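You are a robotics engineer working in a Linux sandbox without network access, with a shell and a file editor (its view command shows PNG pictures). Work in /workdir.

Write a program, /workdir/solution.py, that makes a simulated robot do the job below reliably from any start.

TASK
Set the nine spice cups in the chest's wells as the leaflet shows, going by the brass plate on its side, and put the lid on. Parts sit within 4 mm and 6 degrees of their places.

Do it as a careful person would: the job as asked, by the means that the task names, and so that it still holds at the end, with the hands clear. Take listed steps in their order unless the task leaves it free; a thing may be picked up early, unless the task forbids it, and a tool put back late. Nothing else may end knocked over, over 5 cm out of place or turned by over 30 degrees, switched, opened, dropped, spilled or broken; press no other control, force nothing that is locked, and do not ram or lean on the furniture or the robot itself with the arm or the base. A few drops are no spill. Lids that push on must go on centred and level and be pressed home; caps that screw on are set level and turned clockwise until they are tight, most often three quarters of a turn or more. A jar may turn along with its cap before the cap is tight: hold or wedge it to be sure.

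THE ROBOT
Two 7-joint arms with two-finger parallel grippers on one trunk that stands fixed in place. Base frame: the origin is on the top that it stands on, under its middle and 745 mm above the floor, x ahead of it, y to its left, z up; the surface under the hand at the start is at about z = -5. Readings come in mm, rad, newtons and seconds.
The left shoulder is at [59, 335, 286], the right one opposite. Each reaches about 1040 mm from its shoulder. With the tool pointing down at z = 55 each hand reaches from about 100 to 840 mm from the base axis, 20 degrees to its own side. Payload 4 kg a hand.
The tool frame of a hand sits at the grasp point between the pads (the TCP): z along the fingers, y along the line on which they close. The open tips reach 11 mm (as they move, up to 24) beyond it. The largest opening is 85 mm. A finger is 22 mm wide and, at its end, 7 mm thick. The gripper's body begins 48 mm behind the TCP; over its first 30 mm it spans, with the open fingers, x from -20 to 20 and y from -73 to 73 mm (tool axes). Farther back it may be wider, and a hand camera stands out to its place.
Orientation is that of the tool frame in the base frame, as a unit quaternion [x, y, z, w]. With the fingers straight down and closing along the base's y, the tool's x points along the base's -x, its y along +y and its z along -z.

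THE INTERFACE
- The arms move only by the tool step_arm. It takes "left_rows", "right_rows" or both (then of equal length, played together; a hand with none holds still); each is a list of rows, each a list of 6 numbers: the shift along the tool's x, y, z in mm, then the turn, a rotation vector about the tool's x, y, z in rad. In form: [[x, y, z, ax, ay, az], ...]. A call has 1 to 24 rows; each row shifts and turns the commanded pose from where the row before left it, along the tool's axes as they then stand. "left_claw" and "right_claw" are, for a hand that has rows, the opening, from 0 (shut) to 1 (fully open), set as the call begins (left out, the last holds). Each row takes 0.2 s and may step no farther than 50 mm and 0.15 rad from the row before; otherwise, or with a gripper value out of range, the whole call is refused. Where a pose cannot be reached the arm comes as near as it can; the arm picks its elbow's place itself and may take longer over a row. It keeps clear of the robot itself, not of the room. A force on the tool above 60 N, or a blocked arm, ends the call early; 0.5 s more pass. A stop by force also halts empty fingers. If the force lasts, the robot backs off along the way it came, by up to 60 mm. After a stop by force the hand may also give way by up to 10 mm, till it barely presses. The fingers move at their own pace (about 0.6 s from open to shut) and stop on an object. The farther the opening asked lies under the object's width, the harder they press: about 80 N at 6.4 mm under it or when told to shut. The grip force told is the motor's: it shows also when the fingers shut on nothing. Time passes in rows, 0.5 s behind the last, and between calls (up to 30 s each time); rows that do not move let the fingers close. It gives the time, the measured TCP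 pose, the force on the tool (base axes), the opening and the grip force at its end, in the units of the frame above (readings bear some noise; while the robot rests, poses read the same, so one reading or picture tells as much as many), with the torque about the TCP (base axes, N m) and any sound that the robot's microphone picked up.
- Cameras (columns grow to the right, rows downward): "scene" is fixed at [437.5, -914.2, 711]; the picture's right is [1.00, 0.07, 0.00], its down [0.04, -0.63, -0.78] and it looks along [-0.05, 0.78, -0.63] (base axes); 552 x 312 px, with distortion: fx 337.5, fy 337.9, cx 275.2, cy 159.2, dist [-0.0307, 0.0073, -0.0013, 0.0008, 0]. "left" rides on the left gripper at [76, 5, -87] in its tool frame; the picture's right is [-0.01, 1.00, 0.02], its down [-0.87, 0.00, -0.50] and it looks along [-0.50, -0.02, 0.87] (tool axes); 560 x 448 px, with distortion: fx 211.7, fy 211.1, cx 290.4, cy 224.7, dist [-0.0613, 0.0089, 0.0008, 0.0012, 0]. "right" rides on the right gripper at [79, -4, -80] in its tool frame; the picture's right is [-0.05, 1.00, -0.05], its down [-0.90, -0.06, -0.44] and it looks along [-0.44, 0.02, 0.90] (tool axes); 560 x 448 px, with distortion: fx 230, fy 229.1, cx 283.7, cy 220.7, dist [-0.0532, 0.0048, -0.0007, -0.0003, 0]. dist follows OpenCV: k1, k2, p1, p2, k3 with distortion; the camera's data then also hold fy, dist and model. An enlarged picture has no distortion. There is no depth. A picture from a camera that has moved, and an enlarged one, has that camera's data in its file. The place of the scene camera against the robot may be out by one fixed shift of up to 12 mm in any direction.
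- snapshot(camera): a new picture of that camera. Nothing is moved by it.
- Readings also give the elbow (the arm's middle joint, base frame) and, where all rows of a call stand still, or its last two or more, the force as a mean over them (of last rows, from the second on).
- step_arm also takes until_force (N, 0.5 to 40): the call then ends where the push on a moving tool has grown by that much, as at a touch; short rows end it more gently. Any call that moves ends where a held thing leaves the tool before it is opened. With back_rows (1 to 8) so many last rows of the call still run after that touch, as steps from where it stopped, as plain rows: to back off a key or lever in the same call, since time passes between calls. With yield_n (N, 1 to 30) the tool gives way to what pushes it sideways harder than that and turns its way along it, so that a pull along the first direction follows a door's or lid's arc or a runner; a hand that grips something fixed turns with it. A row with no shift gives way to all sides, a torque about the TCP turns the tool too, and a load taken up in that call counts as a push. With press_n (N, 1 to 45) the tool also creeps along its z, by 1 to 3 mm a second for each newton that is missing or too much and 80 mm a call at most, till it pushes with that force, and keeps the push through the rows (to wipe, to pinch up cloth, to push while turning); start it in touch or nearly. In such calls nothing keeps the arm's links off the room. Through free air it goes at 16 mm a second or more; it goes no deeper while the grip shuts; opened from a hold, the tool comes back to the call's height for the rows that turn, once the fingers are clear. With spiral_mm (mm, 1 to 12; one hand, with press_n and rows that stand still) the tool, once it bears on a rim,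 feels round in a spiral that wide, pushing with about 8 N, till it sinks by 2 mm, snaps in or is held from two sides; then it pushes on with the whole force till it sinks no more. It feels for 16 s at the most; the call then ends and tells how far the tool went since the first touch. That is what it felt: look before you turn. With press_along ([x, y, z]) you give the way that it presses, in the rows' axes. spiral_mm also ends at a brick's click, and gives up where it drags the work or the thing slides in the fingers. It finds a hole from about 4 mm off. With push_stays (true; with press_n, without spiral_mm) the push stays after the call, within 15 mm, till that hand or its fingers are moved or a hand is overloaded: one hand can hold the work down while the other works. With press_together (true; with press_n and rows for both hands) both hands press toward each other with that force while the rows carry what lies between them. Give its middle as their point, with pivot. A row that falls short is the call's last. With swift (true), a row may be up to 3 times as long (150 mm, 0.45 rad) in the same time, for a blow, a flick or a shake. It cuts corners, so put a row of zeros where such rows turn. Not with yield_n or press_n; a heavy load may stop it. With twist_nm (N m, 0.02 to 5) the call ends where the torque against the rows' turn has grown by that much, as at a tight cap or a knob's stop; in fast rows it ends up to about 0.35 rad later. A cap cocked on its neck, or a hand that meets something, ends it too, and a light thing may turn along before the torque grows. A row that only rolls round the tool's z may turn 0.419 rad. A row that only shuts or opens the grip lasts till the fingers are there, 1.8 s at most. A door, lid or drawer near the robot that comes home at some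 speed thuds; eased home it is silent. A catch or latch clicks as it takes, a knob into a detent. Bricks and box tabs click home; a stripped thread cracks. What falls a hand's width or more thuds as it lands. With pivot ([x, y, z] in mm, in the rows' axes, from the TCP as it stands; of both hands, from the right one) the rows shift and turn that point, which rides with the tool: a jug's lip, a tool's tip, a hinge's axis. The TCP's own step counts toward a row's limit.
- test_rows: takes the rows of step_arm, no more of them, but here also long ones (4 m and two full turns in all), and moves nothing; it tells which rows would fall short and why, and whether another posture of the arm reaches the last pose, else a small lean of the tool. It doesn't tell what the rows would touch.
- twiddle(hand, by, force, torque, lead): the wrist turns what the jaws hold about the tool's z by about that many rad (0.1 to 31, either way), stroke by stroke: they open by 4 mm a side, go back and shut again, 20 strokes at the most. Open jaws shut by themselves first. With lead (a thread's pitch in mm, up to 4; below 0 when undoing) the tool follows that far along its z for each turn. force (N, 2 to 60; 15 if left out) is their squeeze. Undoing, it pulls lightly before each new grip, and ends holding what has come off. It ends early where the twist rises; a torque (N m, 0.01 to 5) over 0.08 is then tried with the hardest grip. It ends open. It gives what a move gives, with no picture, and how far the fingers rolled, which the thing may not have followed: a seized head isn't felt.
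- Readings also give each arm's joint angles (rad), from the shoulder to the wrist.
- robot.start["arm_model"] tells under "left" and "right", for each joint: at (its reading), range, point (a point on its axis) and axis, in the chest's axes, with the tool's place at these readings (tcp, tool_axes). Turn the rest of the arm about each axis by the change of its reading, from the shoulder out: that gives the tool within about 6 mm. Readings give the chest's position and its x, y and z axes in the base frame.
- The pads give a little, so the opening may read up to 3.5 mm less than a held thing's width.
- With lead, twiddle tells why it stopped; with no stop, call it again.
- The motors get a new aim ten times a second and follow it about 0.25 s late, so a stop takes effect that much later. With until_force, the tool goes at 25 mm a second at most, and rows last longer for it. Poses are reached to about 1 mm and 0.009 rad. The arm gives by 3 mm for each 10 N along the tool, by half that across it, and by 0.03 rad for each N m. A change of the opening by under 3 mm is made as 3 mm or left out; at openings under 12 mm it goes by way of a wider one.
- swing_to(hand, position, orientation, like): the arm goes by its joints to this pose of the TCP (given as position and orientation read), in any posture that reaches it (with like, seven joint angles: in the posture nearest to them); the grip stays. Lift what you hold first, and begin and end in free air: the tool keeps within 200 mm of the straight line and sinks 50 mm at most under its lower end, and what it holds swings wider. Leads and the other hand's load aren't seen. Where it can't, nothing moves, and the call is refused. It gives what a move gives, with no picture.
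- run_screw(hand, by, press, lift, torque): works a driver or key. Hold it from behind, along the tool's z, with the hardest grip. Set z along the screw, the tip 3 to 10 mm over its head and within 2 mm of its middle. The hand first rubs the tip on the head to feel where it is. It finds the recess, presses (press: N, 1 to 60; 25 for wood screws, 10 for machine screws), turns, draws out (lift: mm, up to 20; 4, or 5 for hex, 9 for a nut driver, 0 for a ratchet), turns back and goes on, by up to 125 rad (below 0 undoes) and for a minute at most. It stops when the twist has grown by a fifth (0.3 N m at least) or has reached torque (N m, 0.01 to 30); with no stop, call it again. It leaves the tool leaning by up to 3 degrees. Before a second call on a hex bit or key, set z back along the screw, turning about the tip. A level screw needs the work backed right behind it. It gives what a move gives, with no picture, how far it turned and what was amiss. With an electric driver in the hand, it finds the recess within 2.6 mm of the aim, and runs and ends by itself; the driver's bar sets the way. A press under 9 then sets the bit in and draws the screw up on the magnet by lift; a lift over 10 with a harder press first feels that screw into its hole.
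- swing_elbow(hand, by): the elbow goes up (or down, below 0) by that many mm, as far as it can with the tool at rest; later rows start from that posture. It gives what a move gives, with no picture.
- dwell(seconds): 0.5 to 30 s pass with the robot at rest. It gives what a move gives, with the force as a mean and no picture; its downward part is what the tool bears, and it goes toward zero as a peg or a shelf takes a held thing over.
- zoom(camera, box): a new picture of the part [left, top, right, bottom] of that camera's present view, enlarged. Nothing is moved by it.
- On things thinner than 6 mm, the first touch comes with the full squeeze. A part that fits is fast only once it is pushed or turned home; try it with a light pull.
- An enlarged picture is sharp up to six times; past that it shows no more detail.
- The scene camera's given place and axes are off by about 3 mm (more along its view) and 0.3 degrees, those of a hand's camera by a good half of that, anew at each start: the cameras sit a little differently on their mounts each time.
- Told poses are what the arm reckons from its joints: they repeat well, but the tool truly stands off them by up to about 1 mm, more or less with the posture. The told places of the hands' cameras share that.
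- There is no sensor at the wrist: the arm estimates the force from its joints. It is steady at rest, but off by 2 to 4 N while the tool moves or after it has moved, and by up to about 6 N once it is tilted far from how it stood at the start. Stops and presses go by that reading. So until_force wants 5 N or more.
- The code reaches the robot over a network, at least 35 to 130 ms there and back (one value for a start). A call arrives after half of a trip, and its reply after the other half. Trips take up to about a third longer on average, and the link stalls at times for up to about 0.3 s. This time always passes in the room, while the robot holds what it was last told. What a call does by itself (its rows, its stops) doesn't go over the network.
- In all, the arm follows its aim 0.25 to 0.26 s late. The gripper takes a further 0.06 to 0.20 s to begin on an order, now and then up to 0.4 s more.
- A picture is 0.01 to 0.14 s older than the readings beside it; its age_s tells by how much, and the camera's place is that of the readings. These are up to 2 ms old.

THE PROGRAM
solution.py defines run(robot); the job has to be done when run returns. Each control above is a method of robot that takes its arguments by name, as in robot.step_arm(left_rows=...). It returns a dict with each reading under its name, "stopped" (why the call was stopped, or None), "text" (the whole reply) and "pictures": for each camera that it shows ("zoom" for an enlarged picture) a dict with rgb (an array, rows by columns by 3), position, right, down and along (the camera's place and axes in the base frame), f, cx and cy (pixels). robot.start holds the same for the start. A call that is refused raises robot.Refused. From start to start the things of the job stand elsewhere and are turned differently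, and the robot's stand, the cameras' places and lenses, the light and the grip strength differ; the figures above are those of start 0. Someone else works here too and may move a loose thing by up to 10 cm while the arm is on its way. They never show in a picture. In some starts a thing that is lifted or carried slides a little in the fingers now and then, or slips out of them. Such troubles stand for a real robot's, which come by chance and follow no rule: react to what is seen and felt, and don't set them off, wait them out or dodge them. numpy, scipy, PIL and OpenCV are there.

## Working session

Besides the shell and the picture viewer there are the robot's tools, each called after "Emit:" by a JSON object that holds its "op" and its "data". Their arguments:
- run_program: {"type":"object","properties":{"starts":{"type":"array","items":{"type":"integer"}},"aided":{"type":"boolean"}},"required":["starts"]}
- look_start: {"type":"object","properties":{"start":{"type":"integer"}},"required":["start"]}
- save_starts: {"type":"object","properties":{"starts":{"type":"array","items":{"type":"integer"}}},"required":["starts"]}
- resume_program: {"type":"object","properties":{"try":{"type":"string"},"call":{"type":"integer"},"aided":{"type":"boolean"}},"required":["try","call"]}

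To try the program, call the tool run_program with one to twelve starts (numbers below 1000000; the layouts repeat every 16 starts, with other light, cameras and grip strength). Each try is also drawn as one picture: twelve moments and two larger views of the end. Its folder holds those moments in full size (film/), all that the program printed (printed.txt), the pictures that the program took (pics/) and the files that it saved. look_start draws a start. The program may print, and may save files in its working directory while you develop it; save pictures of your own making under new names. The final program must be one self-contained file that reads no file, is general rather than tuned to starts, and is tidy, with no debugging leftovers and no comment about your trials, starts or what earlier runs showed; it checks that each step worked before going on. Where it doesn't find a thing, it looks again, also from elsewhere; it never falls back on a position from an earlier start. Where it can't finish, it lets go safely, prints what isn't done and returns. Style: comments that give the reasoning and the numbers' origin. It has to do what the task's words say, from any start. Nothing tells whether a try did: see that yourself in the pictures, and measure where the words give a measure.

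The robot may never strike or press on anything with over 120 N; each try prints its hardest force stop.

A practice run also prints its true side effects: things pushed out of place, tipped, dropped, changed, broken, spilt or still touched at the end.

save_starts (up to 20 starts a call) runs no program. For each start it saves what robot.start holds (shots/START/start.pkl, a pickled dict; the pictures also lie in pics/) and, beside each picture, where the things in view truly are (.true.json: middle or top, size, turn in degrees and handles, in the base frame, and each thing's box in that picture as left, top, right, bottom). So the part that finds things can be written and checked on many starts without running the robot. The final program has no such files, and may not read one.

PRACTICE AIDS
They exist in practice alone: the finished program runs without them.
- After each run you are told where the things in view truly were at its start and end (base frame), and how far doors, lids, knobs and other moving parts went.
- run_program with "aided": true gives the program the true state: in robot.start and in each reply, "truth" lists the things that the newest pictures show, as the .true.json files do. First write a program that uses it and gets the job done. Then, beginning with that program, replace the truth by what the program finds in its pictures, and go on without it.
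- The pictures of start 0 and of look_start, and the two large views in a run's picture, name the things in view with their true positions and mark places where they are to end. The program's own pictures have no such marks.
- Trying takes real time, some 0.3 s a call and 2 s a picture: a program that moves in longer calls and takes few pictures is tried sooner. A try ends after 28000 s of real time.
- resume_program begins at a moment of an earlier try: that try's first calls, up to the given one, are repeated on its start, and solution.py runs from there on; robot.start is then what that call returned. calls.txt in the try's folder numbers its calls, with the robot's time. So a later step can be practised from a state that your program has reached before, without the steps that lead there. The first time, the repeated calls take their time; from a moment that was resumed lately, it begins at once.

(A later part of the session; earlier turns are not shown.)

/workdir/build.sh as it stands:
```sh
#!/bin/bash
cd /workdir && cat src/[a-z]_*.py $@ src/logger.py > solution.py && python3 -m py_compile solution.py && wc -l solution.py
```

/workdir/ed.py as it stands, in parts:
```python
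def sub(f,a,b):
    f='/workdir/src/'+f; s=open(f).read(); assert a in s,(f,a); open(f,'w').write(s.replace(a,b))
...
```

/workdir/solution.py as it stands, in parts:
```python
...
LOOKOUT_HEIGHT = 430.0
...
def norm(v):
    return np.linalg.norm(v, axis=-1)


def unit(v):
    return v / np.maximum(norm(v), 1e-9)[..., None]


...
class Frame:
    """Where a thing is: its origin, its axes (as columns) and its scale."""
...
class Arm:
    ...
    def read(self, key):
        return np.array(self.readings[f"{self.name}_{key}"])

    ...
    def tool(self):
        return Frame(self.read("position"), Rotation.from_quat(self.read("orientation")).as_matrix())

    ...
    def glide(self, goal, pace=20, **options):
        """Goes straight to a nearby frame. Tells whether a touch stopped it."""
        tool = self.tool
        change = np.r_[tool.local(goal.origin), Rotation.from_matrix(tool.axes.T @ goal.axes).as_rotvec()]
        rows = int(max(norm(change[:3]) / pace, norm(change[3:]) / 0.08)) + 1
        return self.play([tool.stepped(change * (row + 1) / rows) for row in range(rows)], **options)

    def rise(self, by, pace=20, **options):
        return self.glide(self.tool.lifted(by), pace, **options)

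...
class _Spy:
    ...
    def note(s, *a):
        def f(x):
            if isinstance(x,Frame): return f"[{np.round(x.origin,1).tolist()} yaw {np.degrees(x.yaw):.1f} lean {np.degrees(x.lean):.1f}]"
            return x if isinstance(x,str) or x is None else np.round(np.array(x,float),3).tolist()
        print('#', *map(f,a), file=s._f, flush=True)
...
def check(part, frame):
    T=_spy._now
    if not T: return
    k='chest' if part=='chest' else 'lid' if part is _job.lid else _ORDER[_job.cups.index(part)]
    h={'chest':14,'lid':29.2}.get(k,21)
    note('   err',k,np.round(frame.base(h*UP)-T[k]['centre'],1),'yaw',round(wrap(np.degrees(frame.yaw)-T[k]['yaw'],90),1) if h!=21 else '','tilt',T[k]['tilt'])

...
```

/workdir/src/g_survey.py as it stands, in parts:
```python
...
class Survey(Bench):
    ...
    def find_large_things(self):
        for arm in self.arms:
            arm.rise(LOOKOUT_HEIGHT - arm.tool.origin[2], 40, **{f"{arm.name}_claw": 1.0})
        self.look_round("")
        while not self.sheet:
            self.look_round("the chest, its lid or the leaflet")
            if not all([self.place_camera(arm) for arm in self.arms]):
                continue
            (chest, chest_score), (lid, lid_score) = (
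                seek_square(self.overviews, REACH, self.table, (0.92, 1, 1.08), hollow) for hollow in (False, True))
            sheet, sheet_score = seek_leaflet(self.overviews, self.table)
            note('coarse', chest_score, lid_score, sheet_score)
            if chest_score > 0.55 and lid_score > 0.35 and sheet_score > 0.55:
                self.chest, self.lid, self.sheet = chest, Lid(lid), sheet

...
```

```bash
cd /workdir && cat src/logger.py src/run_drops.py dev.py ed.py lg.sh events.py errs.py mont.py
```

```text
_ORDER='white red orange black yellow green pink brown purple'.split()
def _key(n): return 'lid' if 'lid' in n else 'chest' if 'wooden' in n else n.split()[0]
class _Spy:
    def __init__(s, robot):
        s._r = robot; s.start = robot.start; s.Refused = robot.Refused; s._n = 0; s._f = open('log.txt', 'w'); s._log = [('start', {}, robot.start)]
        s._T = {_key(t['name']): t for t in robot.start.get('truth', [])}; s._now=dict(s._T); s._keep={}
    def note(s, *a):
        def f(x):
            if isinstance(x,Frame): return f"[{np.round(x.origin,1).tolist()} yaw {np.degrees(x.yaw):.1f} lean {np.degrees(x.lean):.1f}]"
            return x if isinstance(x,str) or x is None else np.round(np.array(x,float),3).tolist()
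        print('#', *map(f,a), file=s._f, flush=True)
    def __getattr__(s, name):
        fn = getattr(s._r, name)
        def call(**kw):
            s._n += 1
            try: r = fn(**kw)
            except s._r.Refused as e:
                print(s._n, name, 'REFUSED', e, file=s._f, flush=True); s._log.append((name, kw, str(e))); raise
            s._log.append((name, kw, r))
            h = kw.get('hand') or ('left' if 'left_rows' in kw else 'right')
            a = {k: (len(v) if k.endswith('rows') and hasattr(v, '__len__') else v if isinstance(v, (str,bool)) else np.round(v, 2).tolist()) for k, v in kw.items() if k not in ('like','orientation','position')}
            msg = f"{s._n} {name} {a}".replace("'", "")
            if 'clock' in r:
                msg += f" t={r['clock']} p={r[h+'_position']} F={r[h+'_wrist_force']} g={r[h+'_finger_gap']}/{r[h+'_finger_force']} q={np.round(r[h+'_joint angles'],1).tolist()}".replace(', ',',')
            ex = [l for l in r['text'].split('\n') if not l.startswith(('left_', 'right_', 'chest', 'clock', 'taken')) and 'joints allow' not in l and 'of its own' not in l]
            if ex: msg += ' !! ' + ' | '.join(ex)[:200]
            for t in r.get('truth', []):
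                k=_key(t['name']); o = s._T.get(k); s._now[k]=t
                if o is None or np.abs(np.subtract(o['centre'], t['centre'])).max() > 1 or abs(o['tilt'] - t['tilt']) > 0:
                    msg += f"\n      > {k} {t['centre']} yaw {t['yaw']} tilt {t['tilt']}"; s._T[k] = t
            print(msg, file=s._f, flush=True)
            return {k:v for k,v in r.items() if k!='truth'}
        return call

def compare(J):
    T=_spy._now
    _spy._keep.update(mounts={a.name:a.mount for a in J.arms},table=J.table,scale=J.scale,plan=getattr(J,'plan',None),cups=[(c.frame.origin,c.colour) for c in J.cups],
        **{k:(f.origin,f.axes,f.scale) for k,f in (('chest',J.chest),('lid',J.lid and J.lid.frame),('sheet',J.sheet)) if f})
    if not T or not J.chest: return
    e=[J.cups[k].frame.origin[:2]-T[n]['centre'][:2] for k,n in enumerate(_ORDER[:len(J.cups)])]
    msg=f"survey t={J.arms[0].readings['clock']} chest {np.round(J.chest.origin-np.r_[T['chest']['centre'][:2],T['chest']['foot_top_z'][0]],1)} yaw {wrap(np.degrees(J.chest.yaw)-T['chest']['yaw'],360):.1f} cups {np.round(norm(np.array(e)),1) if e else None}"
    print(msg); note(msg)

def check(part, frame):
    T=_spy._now
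    if not T: return
    k='chest' if part=='chest' else 'lid' if part is _job.lid else _ORDER[_job.cups.index(part)]
    h={'chest':14,'lid':29.2}.get(k,21)
    note('   err',k,np.round(frame.base(h*UP)-T[k]['centre'],1),'yaw',round(wrap(np.degrees(frame.yaw)-T[k]['yaw'],90),1) if h!=21 else '','tilt',T[k]['tilt'])

_run = run
def run(robot):
    import pickle
    spy = globals()['_spy'] = _Spy(robot)
    globals()['note'] = spy.note
    try: _run(spy)
    except Exception:
        import traceback; t=traceback.format_exc(); print(t[-500:]); note(t)
    finally:
        for n,kw,r in spy._log:
            if isinstance(r,dict):
                for p in r.get('pictures',{}).values(): p.pop('rgb',None)
        pickle.dump(spy._log, open('log.pkl', 'wb')); pickle.dump(spy._keep, open('keep.pkl','wb'))

def run(robot):
    J=Job(robot); globals()['_job']=J
    J.survey(); T=_spy._now; rng=np.random.default_rng(int(J.chest.origin[0]))
    for k,cup in enumerate(J.cups):
      try:
        for c,n in zip(J.cups,_ORDER):
            if not c.seated: c.frame=Frame.upright(T[n]['centre'],J.table,0,J.scale)
        if k<3:
            J.move_part(cup); continue
        if T[_ORDER[k]]['tilt']>3: continue
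        arm,pick,place=J.plan_move(cup); J.fetch(arm,cup,pick); arm.rise(J.lift)
        if k%2: goal=raised(place,J.lift-6); goal[:2]=J.cups[k//3%3].rim[:2]*.5+place[:2]*.5+rng.normal(0,14,2)
        else:
            o=min((c for c in J.cups if c is not cup and not c.seated),key=lambda c:norm(c.rim-cup.rim))
            goal=arm.pose; goal[:2]=o.rim[:2]+rng.uniform(22,42)*heading(rng.uniform(0,7))[:2]
        J.travel(arm,goal); arm.release(); robot.dwell(seconds=2); note('DROP',_ORDER[k],cup.frame.origin)
        J.clear_hands(); at=np.r_[cup.frame.origin[:2],J.table+25]
        for tilt in (-0.15,-0.65):
            arm,wide=J.look([arm],at,330,tilt); arm.zoom(wide,at+150*circle(8))
      except Setback as s:
        note('SETBACK',str(s)); print(k,s)
        for a in J.arms:
            if a.held: a.release()
        J.clear_hands()
import pickle,glob,os,time,sys
exec(''.join(open(f).read() for f in sorted(glob.glob('/workdir/src/[a-z]_*.py'))))
import mont
np.set_printoptions(precision=2,suppress=True,linewidth=220)
ORDER='white red orange black yellow green pink brown purple'.split()
def key(n): return 'lid' if 'lid' in n else 'chest' if 'wooden' in n else n.split()[0]
def load(d,only=None):
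    """[(call index, call name, View, truth)] of a logged run"""
    log=pickle.load(open(d+'/log.pkl','rb')); out=[]; T={}; K=keep(d)
    files=dict(zip([i for i,(n,kw,r) in enumerate(log) if n in('snapshot','zoom') and isinstance(r,dict)],sorted(glob.glob(d+'/pics/*.png'),key=lambda f:int(f.split('/')[-1].split('_')[0]))[3:]))
    for i,(n,kw,r) in enumerate(log):
        if not isinstance(r,dict): continue
        if 'clock' in r: st=r
        T={**T,**{key(t['name']):t for t in r.get('truth',[])}}
        if n in('snapshot','zoom') and kw['camera']!='scene' and (only is None or only[0]-12<=i<=only[1]):
            p=list(r['pictures'].values())[0]
            if 'rgb' not in p: p['rgb']=cv2.imread(files[i])[:,:,::-1]
            h=kw['camera']; v=View(list(r['pictures'].values())[0],h,Frame(st[h+'_position'],Rotation.from_quat(st[h+'_orientation']).as_matrix()),st[h+'_finger_gap'],K.get('mounts',{}).get(h,np.zeros(6))); v.force=st[h+'_finger_force']
            if n=='snapshot': v.rgb*=WHITE/v.brightest(grid(np.arange(120,560,15),np.arange(-560,660,15),[-5])); wide=v
            else:
                try: l,t,rr,b=kw['box']; v.rgb*=wide.rgb[t:b,l:rr].mean((0,1))/v.rgb.mean((0,1))
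                except UnboundLocalError: continue
            out.append((i,n,v,T))
    return out
def draw(v,pts,col=(0,255,0),im=None,k=2):
    if im is None: im=cv2.resize(np.clip(v.rgb[:,:,::-1],0,255).astype(np.uint8),None,fx=k,fy=k,interpolation=cv2.INTER_CUBIC)
    for p in v.project(np.reshape(pts,(-1,3))): cv2.circle(im,tuple(int(round(((c+.5)*k-.5)*4)) for c in p),4,col,-1,cv2.LINE_AA,2)
    return im
def keep(d): return pickle.load(open(d+'/keep.pkl','rb')) if os.path.exists(d+'/keep.pkl') else {}
import re
def measures(d,kinds=('part',)):
    """(kind, name, call index of the zoom) for each logged measurement"""
    out=[]
    for l in open(d+'/log.txt'):
        m=re.match(r'(\d+) ',l)
        if m: n=int(m[1])
        m=re.match(r'# (hover|part|chest|lid|seated|found) ',l)
        if m: k=m[1]
        m=re.match(r'#    err (\w+) ',l)
        if m and k in kinds: out.append((k,m[1],n))
    return out
def true_cup(t,sc): return Frame.upright(t['centre'],t['centre'][2]-21*sc,0,sc)
def drops(d):
    """(name, place, [zoom views], truth) after each forced drop"""
    txt=open(d+'/log.txt').read()
    for m in re.finditer(r'# DROP (\w+) (\[.*\])',txt):
        z=[int(x) for x in re.findall(r'\n(\d+) zoom',txt[m.end():])[:2]]
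        L={x[0]:x for x in load(d,(z[0],z[1]))}
        yield m[1],np.array(eval(m[2])),[L[i][2] for i in z],[L[i][3] for i in z]
def sub(f,a,b):
    f='/workdir/src/'+f; s=open(f).read(); assert a in s,(f,a); open(f,'w').write(s.replace(a,b))
def cut(f,a,b,new):
    f='/workdir/src/'+f; s=open(f).read(); i=s.index(a); j=s.index(b,i) if b else len(s); open(f,'w').write(s[:i]+new+s[j:])
#!/bin/bash
# lg.sh run from to : compact log between call numbers
awk -v a=$2 -v b=$3 '/^[0-9]+ /{n=$1} n>=a&&n<=b' /workdir/runs/$1/log.txt | grep -v -E '^[0-9]+ (snapshot|zoom)' | sed -E 's/ q=\[[^]]*\]//; s/step_arm //; s/_rows//; s/stopped in row ([0-9]+) \((left|right) hand\): the force on the tool changed.*/TOUCH \1/; s/until_force/uf/; s/([0-9]\.[0-9][0-9])[0-9]/\1/g; s/, /,/g' | cut -c1-190
"""Summarise what truly happened in aided runs: slips, slides, shoves, final state."""
import pickle,sys,glob,numpy as np
from scipy.spatial.transform import Rotation
ORDER='white red orange black yellow green pink brown purple'.split()
def key(n): return 'lid' if 'lid' in n else 'chest' if 'wooden' in n else n.split()[0]
def verdict(T):
    C=T['chest']; sc=C['size'][0]/216; a=np.radians(C['yaw']); R=np.array([[np.cos(a),-np.sin(a)],[np.sin(a),np.cos(a)]]); bad=[]; z0=C['centre'][2]-14*sc
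    for k,n in enumerate(ORDER):
        e=np.array(T[n]['centre'])-np.r_[C['centre'][:2]+R@[(k%3-1)*64*sc,(1-k//3)*64*sc+.5],z0+27*sc]
        if np.abs(e).max()>2.9 or T[n]['tilt']>3: bad.append((n,np.round(e).tolist(),T[n]['tilt']))
    e=np.array(T['lid']['centre'])-np.r_[C['centre'][:2],z0+50.5*sc]
    return bad,'lid',np.round(e,1).tolist(),(T['lid']['yaw']-C['yaw']+45)%90-45,T['lid']['tilt']
if __name__=='__main__':
  for d in sys.argv[1:]:
    log=pickle.load(open(d+'/log.pkl','rb')); T={key(t['name']):t for t in log[0][2]['truth']}; print('==',d); prev=log[0][2]; rel={}
    for i,(n,kw,r) in enumerate(log):
        if not isinstance(r,dict): print(i,'refused',r[:100]); continue
        st=r if 'clock' in r else prev
        if r['stopped'] and 'as was asked' not in r['stopped']: print(' ',i,'t',st['clock'],'STOP',r['stopped'][:70])
        if n=='step_arm' and 'out of reach' in r['text']: print(' ',i,'REACH')
        for t in r.get('truth',[]):
            k=key(t['name']); c=np.array(t['centre']); held=None
            for h in ('left','right'):
                if st[h+'_finger_force']>3 and st[h+'_finger_gap']>8 and np.linalg.norm(c-st[h+'_position'])<50: held=h
            if held:
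                x=Rotation.from_quat(st[held+'_orientation']).inv().apply(c-st[held+'_position'])
                if k in rel and (np.abs(x-rel[k][0]).max()>1.6 or abs(t['tilt']-rel[k][1])>1): print(' ',i,'t',st['clock'],'slide',k,np.round(x-rel[k][0],1),'tilt',t['tilt'],'F',st[held+'_wrist_force'])
                rel[k]=(x,t['tilt'])
            else:
                if np.abs(c-T[k]['centre']).max()>4 or abs(t['tilt']-T[k]['tilt'])>3: print(' ',i,'t',st['clock'],'fell' if k in rel else 'moved',k,T[k]['centre'],'->',t['centre'],'yaw',T[k]['yaw'],t['yaw'],'tilt',t['tilt'])
                rel.pop(k,None)
            T[k]=t
        prev=st
    print('  end',*verdict(T))
import re,sys,numpy as np
np.set_printoptions(precision=1,suppress=True,linewidth=200)
for d in sys.argv[1:]:
    E={}; last=None; arm=''
    for l in open(d+'/log.txt'):
        m=re.match(r'\d+ snapshot \{camera: (\w)',l)
        if m: arm=m[1]
        m=re.match(r'# (hover|part|chest|lid|seated|found) .* ([\d.]+)$',l)
        if m: last=m[1]; sh=float(m[2])
        m=re.match(r'#    err (\w+) (\[.*\])',l)
        if m: E.setdefault((last+('L' if m[1]=='lid' else ''),arm),[]).append(eval(m[2])+[sh])
    print(d)
    for k,v in sorted(E.items()):
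        v=np.array(v); print('  ',*k,len(v),'mean',v.mean(0)[:3],'sd',v.std(0)[:3],'share',np.sort(v[:,3])[:3].round(2).tolist())
import sys,cv2,numpy as np,os
def mont(files,out,cols=3,w=560,h=448,rot=False):
    ims=[]
    for f in files:
        im=cv2.imread(f) if isinstance(f,str) else f
        if rot: im=im[::-1,::-1]
        s=min(w/im.shape[1],h/im.shape[0]); im=cv2.resize(im,None,fx=s,fy=s,interpolation=cv2.INTER_CUBIC if s>1 else cv2.INTER_AREA)
        c=np.zeros((h,w,3),np.uint8); c[:im.shape[0],:im.shape[1]]=im[:h,:w]
        if isinstance(f,str): cv2.putText(c,'/'.join(f.split('/')[-3::2])[:-4],(3,14),0,0.5,(255,0,0),1)
        ims.append(c)
    while len(ims)%cols: ims.append(np.zeros((h,w,3),np.uint8))
    cv2.imwrite(out,np.vstack([np.hstack(ims[i:i+cols]) for i in range(0,len(ims),cols)]))
if __name__=='__main__':
    import argparse
    p=argparse.ArgumentParser(); p.add_argument('out'); p.add_argument('files',nargs='+'); p.add_argument('-c',type=int,default=3); p.add_argument('-W',type=int,default=560); p.add_argument('-H',type=int,default=448); p.add_argument('-r',action='store_true')
    a=p.parse_args(); mont(a.files,a.out,a.c,a.W,a.H,a.r)
```

```bash
cd /workdir && cat > tmp/t.py <<'EOF'
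from ed import *
sub('g_survey.py','''            arm.rise(LOOKOUT_HEIGHT - arm.tool.origin[2], 40, **{f"{arm.name}_claw": 1.0})
''','''            out = (arm.tool.origin - arm.shoulder)[:2]
            above = arm.shoulder[:2] + unit(out) * min(norm(out), 480)    # so high up, the hand reaches no farther
            arm.glide(Frame([*above, LOOKOUT_HEIGHT], arm.tool.axes), 40, **{f"{arm.name}_claw": 1.0})
''')
EOF
python3 - < tmp/t.py
cat > final.py <<'EOF'
import glob,re,py_compile
s=''.join(open(f).read() for f in sorted(glob.glob('/workdir/src/[a-z]_*.py')))
out=[]
for l in s.split('\n'):
    t=l.strip()
    if t.startswith(('note(','check(','self.plan = plan',"globals()[",'seek_fallen.scores')) or t.endswith('#dev'): continue
    out.append(l)
s='\n'.join(out)
assert not re.search(r'\b(note|check|compare)\(',s)
open('/workdir/solution.py','w').write(s); py_compile.compile('/workdir/solution.py',doraise=True); print(len(out),'lines')
EOF
./build.sh
```

```text
1385 solution.py
```

Emit:
{"op": "run_program", "data": {"starts": [18,19,21,22,23,24], "aided": true}}

```text
start 18: the program ran to its end; ended at 413 s after 312 calls; force stops 0; side effects: none; picture: runs/012_start18/film.png
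truly, at the start (base frame, mm): wooden spice chest middle [355.0, -289.0, 9.0], turned -110.0 degrees; yellow turmeric cup middle [457.0, 88.0, 16.0], turned -25.0 degrees; red chilli powder cup middle [363.0, -65.0, 16.0], turned 13.0 degrees; black mustard seed cup middle [359.0, 53.0, 16.0], turned -98.0 degrees; brown cumin cup middle [246.0, 29.0, 16.0], turned 2.0 degrees; white urad dal cup middle [344.0, 255.0, 16.0], turned 151.0 degrees; green cardamom cup middle [432.0, -92.0, 16.0], turned 161.0 degrees; orange masoor dal cup middle [181.0, 114.0, 16.0], turned -112.0 degrees; pink rock salt cup middle [107.0, -103.0, 16.0], turned -6.0 degrees; purple dried kokum cup middle [259.0, -102.0, 16.0], turned -75.0 degrees; spice chest lid middle [197.0, -581.0, 25.0], turned 79.0 degrees; leaflet middle [641.0, -223.0, 134.0], turned -80.0 degrees
truly, at the end (base frame, mm): wooden spice chest middle [355.0, -289.0, 9.0], turned -110.0 degrees; yellow turmeric cup middle [355.0, -290.0, 23.0], turned -23.0 degrees; red chilli powder cup middle [418.0, -313.0, 23.0], turned 60.0 degrees; black mustard seed cup middle [378.0, -226.0, 23.0], turned -110.0 degrees; brown cumin cup middle [293.0, -266.0, 23.0], turned 28.0 degrees; white urad dal cup middle [441.0, -250.0, 23.0], turned 154.0 degrees; green cardamom cup middle [333.0, -352.0, 23.0], turned 164.0 degrees; orange masoor dal cup middle [395.0, -375.0, 23.0], turned -95.0 degrees; pink rock salt cup middle [315.0, -204.0, 23.0], turned -43.0 degrees; purple dried kokum cup middle [270.0, -330.0, 23.0], turned -50.0 degrees; spice chest lid middle [356.0, -289.0, 47.0], turned 70.0 degrees
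survey t=91.1 chest [ 1.2 -0.7 -0.8] yaw -0.3 cups [0.4 0.7 0.6 0.2 0.7 0.6 0.6 0.4 0.4]
The cup is not set yet: the fingers did not close on it.
The nine cups are in their wells and the lid is on.

start 19: the program ran to its end; ended at 393 s after 319 calls; force stops 0; side effects: none; picture: runs/012_start19/film.png
truly, at the start (base frame, mm): wooden spice chest middle [312.0, 153.0, 11.0], turned -7.0 degrees; yellow turmeric cup middle [435.0, 538.0, 17.0], turned 56.0 degrees; red chilli powder cup middle [389.0, 435.0, 17.0], turned -7.0 degrees; black mustard seed cup middle [613.0, 534.0, 17.0], turned -98.0 degrees; brown cumin cup middle [530.0, 326.0, 17.0], turned -133.0 degrees; white urad dal cup middle [481.0, 399.0, 17.0], turned -61.0 degrees; green cardamom cup middle [460.0, 323.0, 17.0], turned 10.0 degrees; orange masoor dal cup middle [353.0, 331.0, 17.0], turned 64.0 degrees; pink rock salt cup middle [267.0, 518.0, 17.0], turned -76.0 degrees; purple dried kokum cup middle [243.0, 386.0, 17.0], turned -1.0 degrees; spice chest lid middle [197.0, -121.0, 26.0], turned 43.0 degrees; leaflet middle [653.0, 89.0, 138.0], turned -101.0 degrees
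truly, at the end (base frame, mm): wooden spice chest middle [313.0, 154.0, 11.0], turned -7.0 degrees; yellow turmeric cup middle [314.0, 154.0, 23.0], turned 68.0 degrees; red chilli powder cup middle [322.0, 217.0, 23.0], turned 17.0 degrees; black mustard seed cup middle [251.0, 162.0, 23.0], turned -101.0 degrees; brown cumin cup middle [306.0, 92.0, 23.0], turned -132.0 degrees; white urad dal cup middle [259.0, 224.0, 23.0], turned -22.0 degrees; green cardamom cup middle [376.0, 147.0, 23.0], turned -20.0 degrees; orange masoor dal cup middle [383.0, 209.0, 23.0], turned 66.0 degrees; pink rock salt cup middle [244.0, 101.0, 23.0], turned -16.0 degrees; purple dried kokum cup middle [368.0, 85.0, 23.0], turned -46.0 degrees; spice chest lid middle [314.0, 154.0, 46.0], turned 83.0 degrees; leaflet middle [653.0, 89.0, 138.0], turned -101.0 degrees
survey t=90.3 chest [ 0.8  0.7 -1.9] yaw 0.3 cups [1.9 0.8 1.2 1.3 1.  0.8 0.8 1.  1.2]
The cup is not set yet: it slipped out of the fingers.
The cup is not set yet: it slipped out of the fingers.
The cup is not set yet: it is no longer where it stood.
The nine cups are in their wells and the lid is on.

start 21: the program ran to its end; ended at 452 s after 344 calls; force stops 0; side effects: none; picture: runs/012_start21/film.png
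truly, at the start (base frame, mm): wooden spice chest middle [367.0, -60.0, 11.0], turned -102.0 degrees; yellow turmeric cup middle [400.0, 273.0, 18.0], turned -53.0 degrees; red chilli powder cup middle [409.0, 408.0, 18.0], turned -126.0 degrees; black mustard seed cup middle [557.0, 266.0, 18.0], turned 55.0 degrees; brown cumin cup middle [495.0, 158.0, 18.0], turned -101.0 degrees; white urad dal cup middle [385.0, 178.0, 18.0], turned -87.0 degrees; green cardamom cup middle [231.0, 354.0, 18.0], turned -128.0 degrees; orange masoor dal cup middle [534.0, 378.0, 18.0], turned 49.0 degrees; pink rock salt cup middle [281.0, 237.0, 18.0], turned -92.0 degrees; purple dried kokum cup middle [162.0, 130.0, 18.0], turned 119.0 degrees; spice chest lid middle [283.0, -380.0, 26.0], turned -77.0 degrees; leaflet middle [601.0, -142.0, 140.0], turned -94.0 degrees
truly, at the end (base frame, mm): wooden spice chest middle [367.0, -62.0, 11.0], turned -102.0 degrees; yellow turmeric cup middle [367.0, -63.0, 23.0], turned -65.0 degrees; red chilli powder cup middle [425.0, -75.0, 23.0], turned -123.0 degrees; black mustard seed cup middle [379.0, -5.0, 23.0], turned 13.0 degrees; brown cumin cup middle [309.0, -51.0, 23.0], turned -75.0 degrees; white urad dal cup middle [437.0, -17.0, 23.0], turned -90.0 degrees; green cardamom cup middle [355.0, -120.0, 23.0], turned 122.0 degrees; orange masoor dal cup middle [413.0, -134.0, 23.0], turned 53.0 degrees; pink rock salt cup middle [322.0, 8.0, 23.0], turned -90.0 degrees; purple dried kokum cup middle [297.0, -109.0, 23.0], turned 114.0 degrees; spice chest lid middle [368.0, -63.0, 45.0], turned -102.0 degrees
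survey t=96.4 chest [-0.2 -0.3  0.2] yaw 0.1 cups [1.9 2.2 1.8 2.1 1.7 2.5 3.6 1.7 1.8]
The cup is not set yet: the chest is no longer where it stood.
The cup is not set yet: the chest is no longer where it stood.
The nine cups are in their wells and the lid is on.

start 22: the program ran to its end; ended at 143 s after 84 calls; force stops 0; side effects: none; picture: runs/012_start22/film.png
truly, at the start (base frame, mm): wooden spice chest middle [424.0, -52.0, 4.0], turned -173.0 degrees; yellow turmeric cup middle [353.0, 162.0, 12.0], turned 69.0 degrees; red chilli powder cup middle [418.0, 232.0, 12.0], turned 81.0 degrees; black mustard seed cup middle [248.0, 176.0, 12.0], turned -69.0 degrees; brown cumin cup middle [338.0, 232.0, 12.0], turned -30.0 degrees; green cardamom cup middle [342.0, 367.0, 12.0], turned -61.0 degrees; orange masoor dal cup middle [245.0, 298.0, 12.0], turned -12.0 degrees; pink rock salt cup middle [228.0, -41.0, 12.0], turned -76.0 degrees; purple dried kokum cup middle [510.0, 260.0, 12.0], turned -175.0 degrees; spice chest lid middle [391.0, -363.0, 20.0], turned 76.0 degrees; leaflet middle [678.0, -34.0, 123.0], turned -77.0 degrees
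truly, at the end (base frame, mm): wooden spice chest middle [424.0, -52.0, 4.0], turned -173.0 degrees; yellow turmeric cup middle [353.0, 162.0, 12.0], turned 69.0 degrees; red chilli powder cup middle [418.0, 232.0, 12.0], turned 81.0 degrees; black mustard seed cup middle [248.0, 176.0, 12.0], turned -69.0 degrees; brown cumin cup middle [338.0, 232.0, 12.0], turned -30.0 degrees; green cardamom cup middle [342.0, 367.0, 12.0], turned -61.0 degrees; orange masoor dal cup middle [245.0, 298.0, 12.0], turned -12.0 degrees; pink rock salt cup middle [228.0, -41.0, 12.0], turned -76.0 degrees; purple dried kokum cup middle [510.0, 260.0, 12.0], turned -175.0 degrees; spice chest lid middle [391.0, -363.0, 20.0], turned 76.0 degrees
Not finished: 1 of the cups could not be found.

start 23: the program ran to its end; ended at 351 s after 287 calls; force stops 0; side effects: none; picture: runs/012_start23/film.png
truly, at the start (base frame, mm): wooden spice chest middle [403.0, -72.0, 5.0], turned 169.0 degrees; yellow turmeric cup middle [575.0, 210.0, 12.0], turned 90.0 degrees; red chilli powder cup middle [543.0, 330.0, 12.0], turned -103.0 degrees; black mustard seed cup middle [499.0, 147.0, 12.0], turned 155.0 degrees; brown cumin cup middle [373.0, 237.0, 12.0], turned 17.0 degrees; white urad dal cup middle [362.0, 344.0, 12.0], turned -35.0 degrees; green cardamom cup middle [258.0, 206.0, 12.0], turned -98.0 degrees; orange masoor dal cup middle [202.0, 91.0, 12.0], turned -105.0 degrees; pink rock salt cup middle [327.0, 119.0, 12.0], turned -160.0 degrees; purple dried kokum cup middle [168.0, 208.0, 12.0], turned -89.0 degrees; spice chest lid middle [349.0, -359.0, 21.0], turned 10.0 degrees; leaflet middle [645.0, -152.0, 115.0], turned -89.0 degrees
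truly, at the end (base frame, mm): wooden spice chest middle [404.0, -73.0, 5.0], turned 168.0 degrees; yellow turmeric cup middle [405.0, -74.0, 19.0], turned 86.0 degrees; red chilli powder cup middle [391.0, -138.0, 19.0], turned -99.0 degrees; black mustard seed cup middle [469.0, -88.0, 19.0], turned 151.0 degrees; brown cumin cup middle [418.0, -9.0, 19.0], turned 50.0 degrees; white urad dal cup middle [455.0, -151.0, 19.0], turned -32.0 degrees; green cardamom cup middle [339.0, -60.0, 19.0], turned -109.0 degrees; orange masoor dal cup middle [326.0, -125.0, 19.0], turned -94.0 degrees; pink rock salt cup middle [483.0, -22.0, 19.0], turned -165.0 degrees; purple dried kokum cup middle [353.0, 5.0, 19.0], turned -86.0 degrees; spice chest lid middle [404.0, -74.0, 43.0], turned -12.0 degrees
survey t=69.9 chest [ 0.8 -0.7 -1.8] yaw -0.3 cups [0.9 1.1 0.  0.6 0.7 1.2 0.4 1.3 0.4]
The nine cups are in their wells and the lid is on.

start 24: the program ran to its end; ended at 336 s after 270 calls; force stops 0; side effects: none; picture: runs/012_start24/film.png
truly, at the start (base frame, mm): wooden spice chest middle [297.0, -256.0, 7.0], turned -2.0 degrees; yellow turmeric cup middle [341.0, 3.0, 14.0], turned -74.0 degrees; red chilli powder cup middle [280.0, -70.0, 14.0], turned -113.0 degrees; black mustard seed cup middle [149.0, -42.0, 14.0], turned -155.0 degrees; brown cumin cup middle [69.0, 156.0, 14.0], turned -70.0 degrees; white urad dal cup middle [568.0, 34.0, 14.0], turned 50.0 degrees; green cardamom cup middle [236.0, 41.0, 14.0], turned -157.0 degrees; orange masoor dal cup middle [449.0, 10.0, 14.0], turned 168.0 degrees; pink rock salt cup middle [357.0, 95.0, 14.0], turned 11.0 degrees; purple dried kokum cup middle [424.0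, -63.0, 14.0], turned -104.0 degrees; spice chest lid middle [282.0, -569.0, 22.0], turned -100.0 degrees; leaflet middle [605.0, -252.0, 128.0], turned -95.0 degrees
truly, at the end (base frame, mm): wooden spice chest middle [297.0, -257.0, 7.0], turned -2.0 degrees; yellow turmeric cup middle [297.0, -256.0, 20.0], turned -38.0 degrees; red chilli powder cup middle [299.0, -192.0, 20.0], turned -114.0 degrees; black mustard seed cup middle [234.0, -255.0, 20.0], turned -172.0 degrees; brown cumin cup middle [296.0, -320.0, 20.0], turned -43.0 degrees; white urad dal cup middle [235.0, -190.0, 20.0], turned 48.0 degrees; green cardamom cup middle [360.0, -259.0, 20.0], turned -159.0 degrees; orange masoor dal cup middle [364.0, -194.0, 20.0], turned 136.0 degrees; pink rock salt cup middle [231.0, -319.0, 20.0], turned 9.0 degrees; purple dried kokum cup middle [359.0, -322.0, 20.0], turned -99.0 degrees; spice chest lid middle [282.0, -569.0, 22.0], turned -100.0 degrees
survey t=67.3 chest [ 0.2  1.2 -0.5] yaw -0.3 cups [0.3 0.2 0.5 1.3 1.  0.5 0.8 0.8 0.9]
Not finished: the right arm cannot reach so far.
```

```bash
cd /workdir && python3 events.py runs/012_start{18,19,21,23,24}; python3 errs.py runs/012_start{18,19,21,23,24}; echo; ./lg.sh 012_start24 262 275; echo; grep -n inspect runs/012_start22/log.txt | cut -c1-150; grep -n white runs/012_start22/log.txt | head
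```

```text
== runs/012_start18
  204 t 289.3 moved pink [107.0, -103.0, 16.0] -> [149.0, -59.0, 16.0] yaw -6.0 -1.0 tilt 0
  end [] lid [1.0, 0.0, -0.2] 0.0 0
== runs/012_start19
  150 t 201.6 STOP stopped in row 4 (left hand): the held thing left the tool; the comman
  150 t 201.6 fell yellow [435.0, 538.0, 17.0] -> [442.0, 537.0, 18.0] yaw 56.0 53.0 tilt 0
  208 t 265.4 STOP stopped in row 4 (left hand): the held thing left the tool; the comman
  208 t 265.4 fell pink [267.0, 518.0, 17.0] -> [259.0, 499.0, 17.0] yaw -76.0 -78.0 tilt 0
  213 t 270.4 moved pink [259.0, 500.0, 17.0] -> [268.0, 508.0, 18.0] yaw -78.0 -78.0 tilt 1
  214 t 271.4 moved pink [268.0, 508.0, 18.0] -> [330.0, 560.0, 17.0] yaw -78.0 -91.0 tilt 0
  229 t 290.9 slide pink [-0.3 -1.8  0.7] tilt 0 F [-1.5, -0.9, -2.4]
  253 t 317.4 slide brown [ 0.6 -0.4  3.2] tilt 0 F [0.5, 0.8, -2.3]
  end [] lid [1.0, 0.0, -0.7] 0.0 0
== runs/012_start21
  end [] lid [1.0, -1.0, 0.0] 0.0 0
== runs/012_start23
  end [] lid [0.0, -1.0, 0.3] 0.0 0
== runs/012_start24
  154 t 199.1 slide yellow [-0.2 -0.3  1.6] tilt 0 F [-1.3, 0.8, -0.5]
  270 REACH
  end [] lid [-15.0, -312.0, -21.3] -8.0 0
runs/012_start18
   chest l 18 mean [-0.3  0.3  0.4] sd [0.5 0.7 0.2] share [0.53, 0.61, 0.61]
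   chest r 12 mean [ 1.1 -0.9  0.4] sd [0.5 0.2 0.1] share [0.57, 0.59, 0.6]
   hover l 7 mean [-0.3  0.6  0.7] sd [0.4 0.6 0.2] share [0.77, 0.9, 0.92]
   hover r 3 mean [ 0.5 -0.4  0.7] sd [0.3 0.4 0.1] share [0.87, 0.92, 0.96]
   hoverL r 1 mean [-0.4  0.   0.3] sd [0. 0. 0.] share [1.0]
   lidL r 1 mean [-0.3  0.4  0. ] sd [0. 0. 0.] share [1.0]
   part l 12 mean [-0.4  0.5  0.1] sd [0.4 0.4 0.3] share [0.79, 0.84, 0.96]
   part r 6 mean [ 0.4 -0.3  0.3] sd [0.3 0.3 0.4] share [0.96, 0.96, 0.97]
   partL r 2 mean [-0.1 -0.1 -0.2] sd [0.2 0.  0.5] share [0.93, 0.96]
   seated l 6 mean [-0.7  0.5 -0. ] sd [0.4 0.5 0.2] share [0.75, 0.93, 0.98]
   seated r 3 mean [ 0.6 -0.4  0.2] sd [0.3 0.3 0.1] share [0.93, 0.94, 0.98]
   seatedL r 1 mean [ 0.2 -0.9  0.2] sd [0. 0. 0.] share [0.96]
runs/012_start19
   chest l 27 mean [ 0.5  0.5 -1. ] sd [0.5 0.7 0.2] share [0.5, 0.54, 0.57]
   chest r 3 mean [ 1.   0.6 -0.4] sd [0.1 0.  0. ] share [0.78, 0.82, 0.87]
   hover l 11 mean [-6.5 -5.  -0.1] sd [20.4 17.6  0.3] share [0.15, 0.74, 0.82]
   hover r 1 mean [0.3 0.7 0.5] sd [0. 0. 0.] share [0.89]
   hoverL l 1 mean [ 0.5 -0.7 -1.2] sd [0. 0. 0.] share [0.9]
   lidL r 1 mean [0.4 0.4 0.1] sd [0. 0. 0.] share [1.0]
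   part l 16 mean [ 0.1  0.2 -0.7] sd [0.5 0.6 0.3] share [0.8, 0.84, 0.89]
   part r 2 mean [0.1 0.6 0.6] sd [0.3 0.1 0.1] share [0.88, 0.93]
   partL l 2 mean [-2.1  0.  -0.8] sd [0.1 0.4 0.2] share [0.94, 0.95]
   seated l 8 mean [ 0.3  0.  -0.2] sd [0.5 0.4 0.2] share [0.78, 0.87, 0.92]
   seated r 1 mean [0.7 0.8 0.9] sd [0. 0. 0.] share [0.94]
   seatedL l 1 mean [ 0.   0.  -0.6] sd [0. 0. 0.] share [0.99]
runs/012_start21
   chest l 28 mean [ 1.  -2.2  1.7] sd [0.7 0.9 0.3] share [0.42, 0.45, 0.47]
   chest r 6 mean [ 0.3 -0.7  1.4] sd [0.2 0.4 0. ] share [0.57, 0.57, 0.61]
   hover l 9 mean [ 1.3 -1.2  1.1] sd [0.3 0.4 0.3] share [0.78, 0.88, 0.92]
   hover r 2 mean [-0.3 -0.2  0.9] sd [0.1 0.  0. ] share [0.9, 0.9]
   hoverL l 1 mean [-0.5 -0.8  1.4] sd [0. 0. 0.] share [0.92]
   lidL r 1 mean [-0.5  0.6  0.6] sd [0. 0. 0.] share [1.0]
   part l 18 mean [ 0.2 -1.6  1. ] sd [0.4 0.4 0.5] share [0.79, 0.84, 0.96]
   part r 4 mean [-0.6  0.1  1. ] sd [0.4 0.2 0.1] share [0.96, 0.96, 0.97]
   partL l 2 mean [-0.7 -1.6  1.1] sd [0.6 0.2 0.3] share [0.92, 0.98]
   seated l 7 mean [ 0.1 -1.7  2.1] sd [0.6 0.3 0.3] share [0.73, 0.87, 0.96]
   seated r 2 mean [-0.5  0.1  1.8] sd [0.3 0.3 0.1] share [0.94, 0.96]
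   seatedL l 1 mean [ 0.2 -1.7  1.3] sd [0. 0. 0.] share [0.99]
runs/012_start23
   chest l 24 mean [ 0.9 -1.1  0. ] sd [0.7 0.5 0.1] share [0.62, 0.63, 0.68]
   chest r 6 mean [ 1.  -0.6  0.4] sd [0.3 0.2 0.1] share [0.82, 0.83, 0.84]
   hover l 8 mean [0.6 0.5 0.3] sd [0.5 0.4 0.1] share [0.85, 0.91, 0.91]
   hover r 1 mean [ 0.1 -0.1  0.8] sd [0. 0. 0.] share [0.86]
   hoverL r 1 mean [-0.1  0.6  0. ] sd [0. 0. 0.] share [0.96]
   lidL r 1 mean [ 0.2  0.5 -0.4] sd [0. 0. 0.] share [1.0]
   part l 16 mean [0.2 0.2 0.2] sd [0.6 0.4 0.3] share [0.89, 0.9, 0.96]
   part r 2 mean [ 0.  -0.3  0.4] sd [0.2 0.1 0.1] share [0.87, 0.9]
   partL r 2 mean [ 0.1  0.2 -0.1] sd [0.1 0.3 0.1] share [0.94, 0.95]
   seated l 8 mean [ 0.4 -0.1  0.1] sd [0.4 0.4 0.2] share [0.79, 0.91, 0.92]
   seated r 1 mean [ 0.2 -0.1  0.5] sd [0. 0. 0.] share [0.93]
   seatedL r 1 mean [0.6 0.6 0.2] sd [0. 0. 0.] share [1.0]
runs/012_start24
   chest l 20 mean [-0.9  0.9  0.2] sd [0.5 0.7 0.2] share [0.58, 0.63, 0.64]
   chest r 9 mean [0.4 1.5 0.5] sd [0.5 0.4 0.4] share [0.59, 0.62, 0.66]
   hover l 6 mean [-0.3  0.1  0.1] sd [0.3 0.2 0.1] share [0.78, 0.9, 0.94]
   hover r 3 mean [-0.5  0.2  0.5] sd [0.2 0.4 0.4] share [0.83, 0.89, 0.91]
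   part l 14 mean [-0.6  0.2  0. ] sd [0.3 0.3 0.3] share [0.83, 0.83, 0.91]
   part r 6 mean [0.1 0.3 0.5] sd [0.5 0.2 0.1] share [0.87, 0.89, 0.93]
   seated l 6 mean [-0.6 -0.1  0.6] sd [0.3 0.4 0.2] share [0.78, 0.97, 0.98]
   seated r 3 mean [0.4 0.7 0.5] sd [0.7 0.5 0.1] share [0.9, 0.96, 0.98]

# part [[360.4,-321.5,29.7] yaw 5.6 lean 0.2] [0.4,0.11,0.36] 0.92
#    err purple [0.3,0.5,0.6] yaw  tilt 0.0
# chest [[298.0,-255.5,-6.1] yaw -1.8 lean 0.0] [0.46,0.39,0.0] 0.71
#    err chest [1.0,1.5,0.8] yaw 0.2 tilt 0.0
263 {right: 1} t=326.3 p=[358.1,-321.0,68.2] F=[1.3,0.1,0.1] g=49.8/18.2
      > purple [359.0,-322.0,45.0] yaw -99.0 tilt 0
264 {right: 10,uf: 7.0} t=328.9 p=[359.0,-320.9,42.9] F=[-0.2,-1.0,4.0] g=49.8/18.0
      > purple [359.0,-322.0,20.0] yaw -99.0 tilt 0
# depth [0.23,0.39,-0.20]
265 {right: 1,right_claw: 0.68} t=330.6 p=[358.9,-320.9,42.9] F=[0.4,-0.4,0.4] g=58.1/0.1
266 {right: 1} t=331.4 p=[358.5,-321.5,52.0] F=[0.9,0.5,-2.1] g=58.1/0.1
# chest [[298.0,-255.4,-6.1] yaw -2.1 lean 0.0] [-0.01,0.10,0.0] 0.72
#    err chest [1.0,1.6,0.8] yaw -0.1 tilt 0.0
# seated [[360.1,-320.8,-0.2] yaw 5.4 lean 0.0] [0.80,0.41,-0.08] 0.90 0.89
#    err purple [1.1,1.2,0.6] yaw  tilt 0.0
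269 {right: 3} t=332.9 p=[359.0,-321.7,102.6] F=[1.1,-0.5,-0.7] g=58.1/0.0
270 {right: 9} t=335.6 p=[272.4,-549.9,200.8] F=[1.7,-0.4,-1.4] g=58.1/0.0 !! right hand out of reach,approached as far as the arm can: row 8 (row 8: joint 1 at its end (1 is at the shoulder

37:# inspect [510.0, 258.0, 32.17] [509.031, 260.123, -9.408] 0.791
39:# inspect [418.0, 230.0, 32.17] [416.774, 232.075, -9.684] 0.805
41:# inspect [244.0, 296.0, 32.17] [243.801, 297.835, -9.155] 0.913
43:# inspect [342.0, 366.0, 32.17] [341.355, 367.342, -9.061] 0.912
45:# inspect [338.0, 230.0, 32.17] [337.672, 231.965, -8.617] 0.795
47:# inspect [352.0, 160.0, 32.17] [352.516, 162.147, -9.847] 0.934
52:# inspect [248.0, 174.0, 32.17] [245.852, 177.145, -9.048] 0.556
54:# inspect [102.0, 192.0, 32.17] [99.659, 193.832, -9.843] 0.824
59:# inspect [228.0, -40.0, 32.17] [225.767, -40.485, -10.277] 0.773
69:# inspect [22.0, -554.0, 32.17] [22.0, -554.0, -10.537] 0.0
81:# inspect [594.0, 92.0, 32.17] [594.725, 91.056, -10.163] 0.25
93:# inspect [142.0, 202.0, 32.17] [141.098, 201.051, -10.545] 0.224
103:# inspect [432.0, 858.0, 32.17] [432.014, 856.853, -10.698] 0.087
6:      > white [102.0, 192.0, 12.0] yaw -18.0 tilt 0
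```

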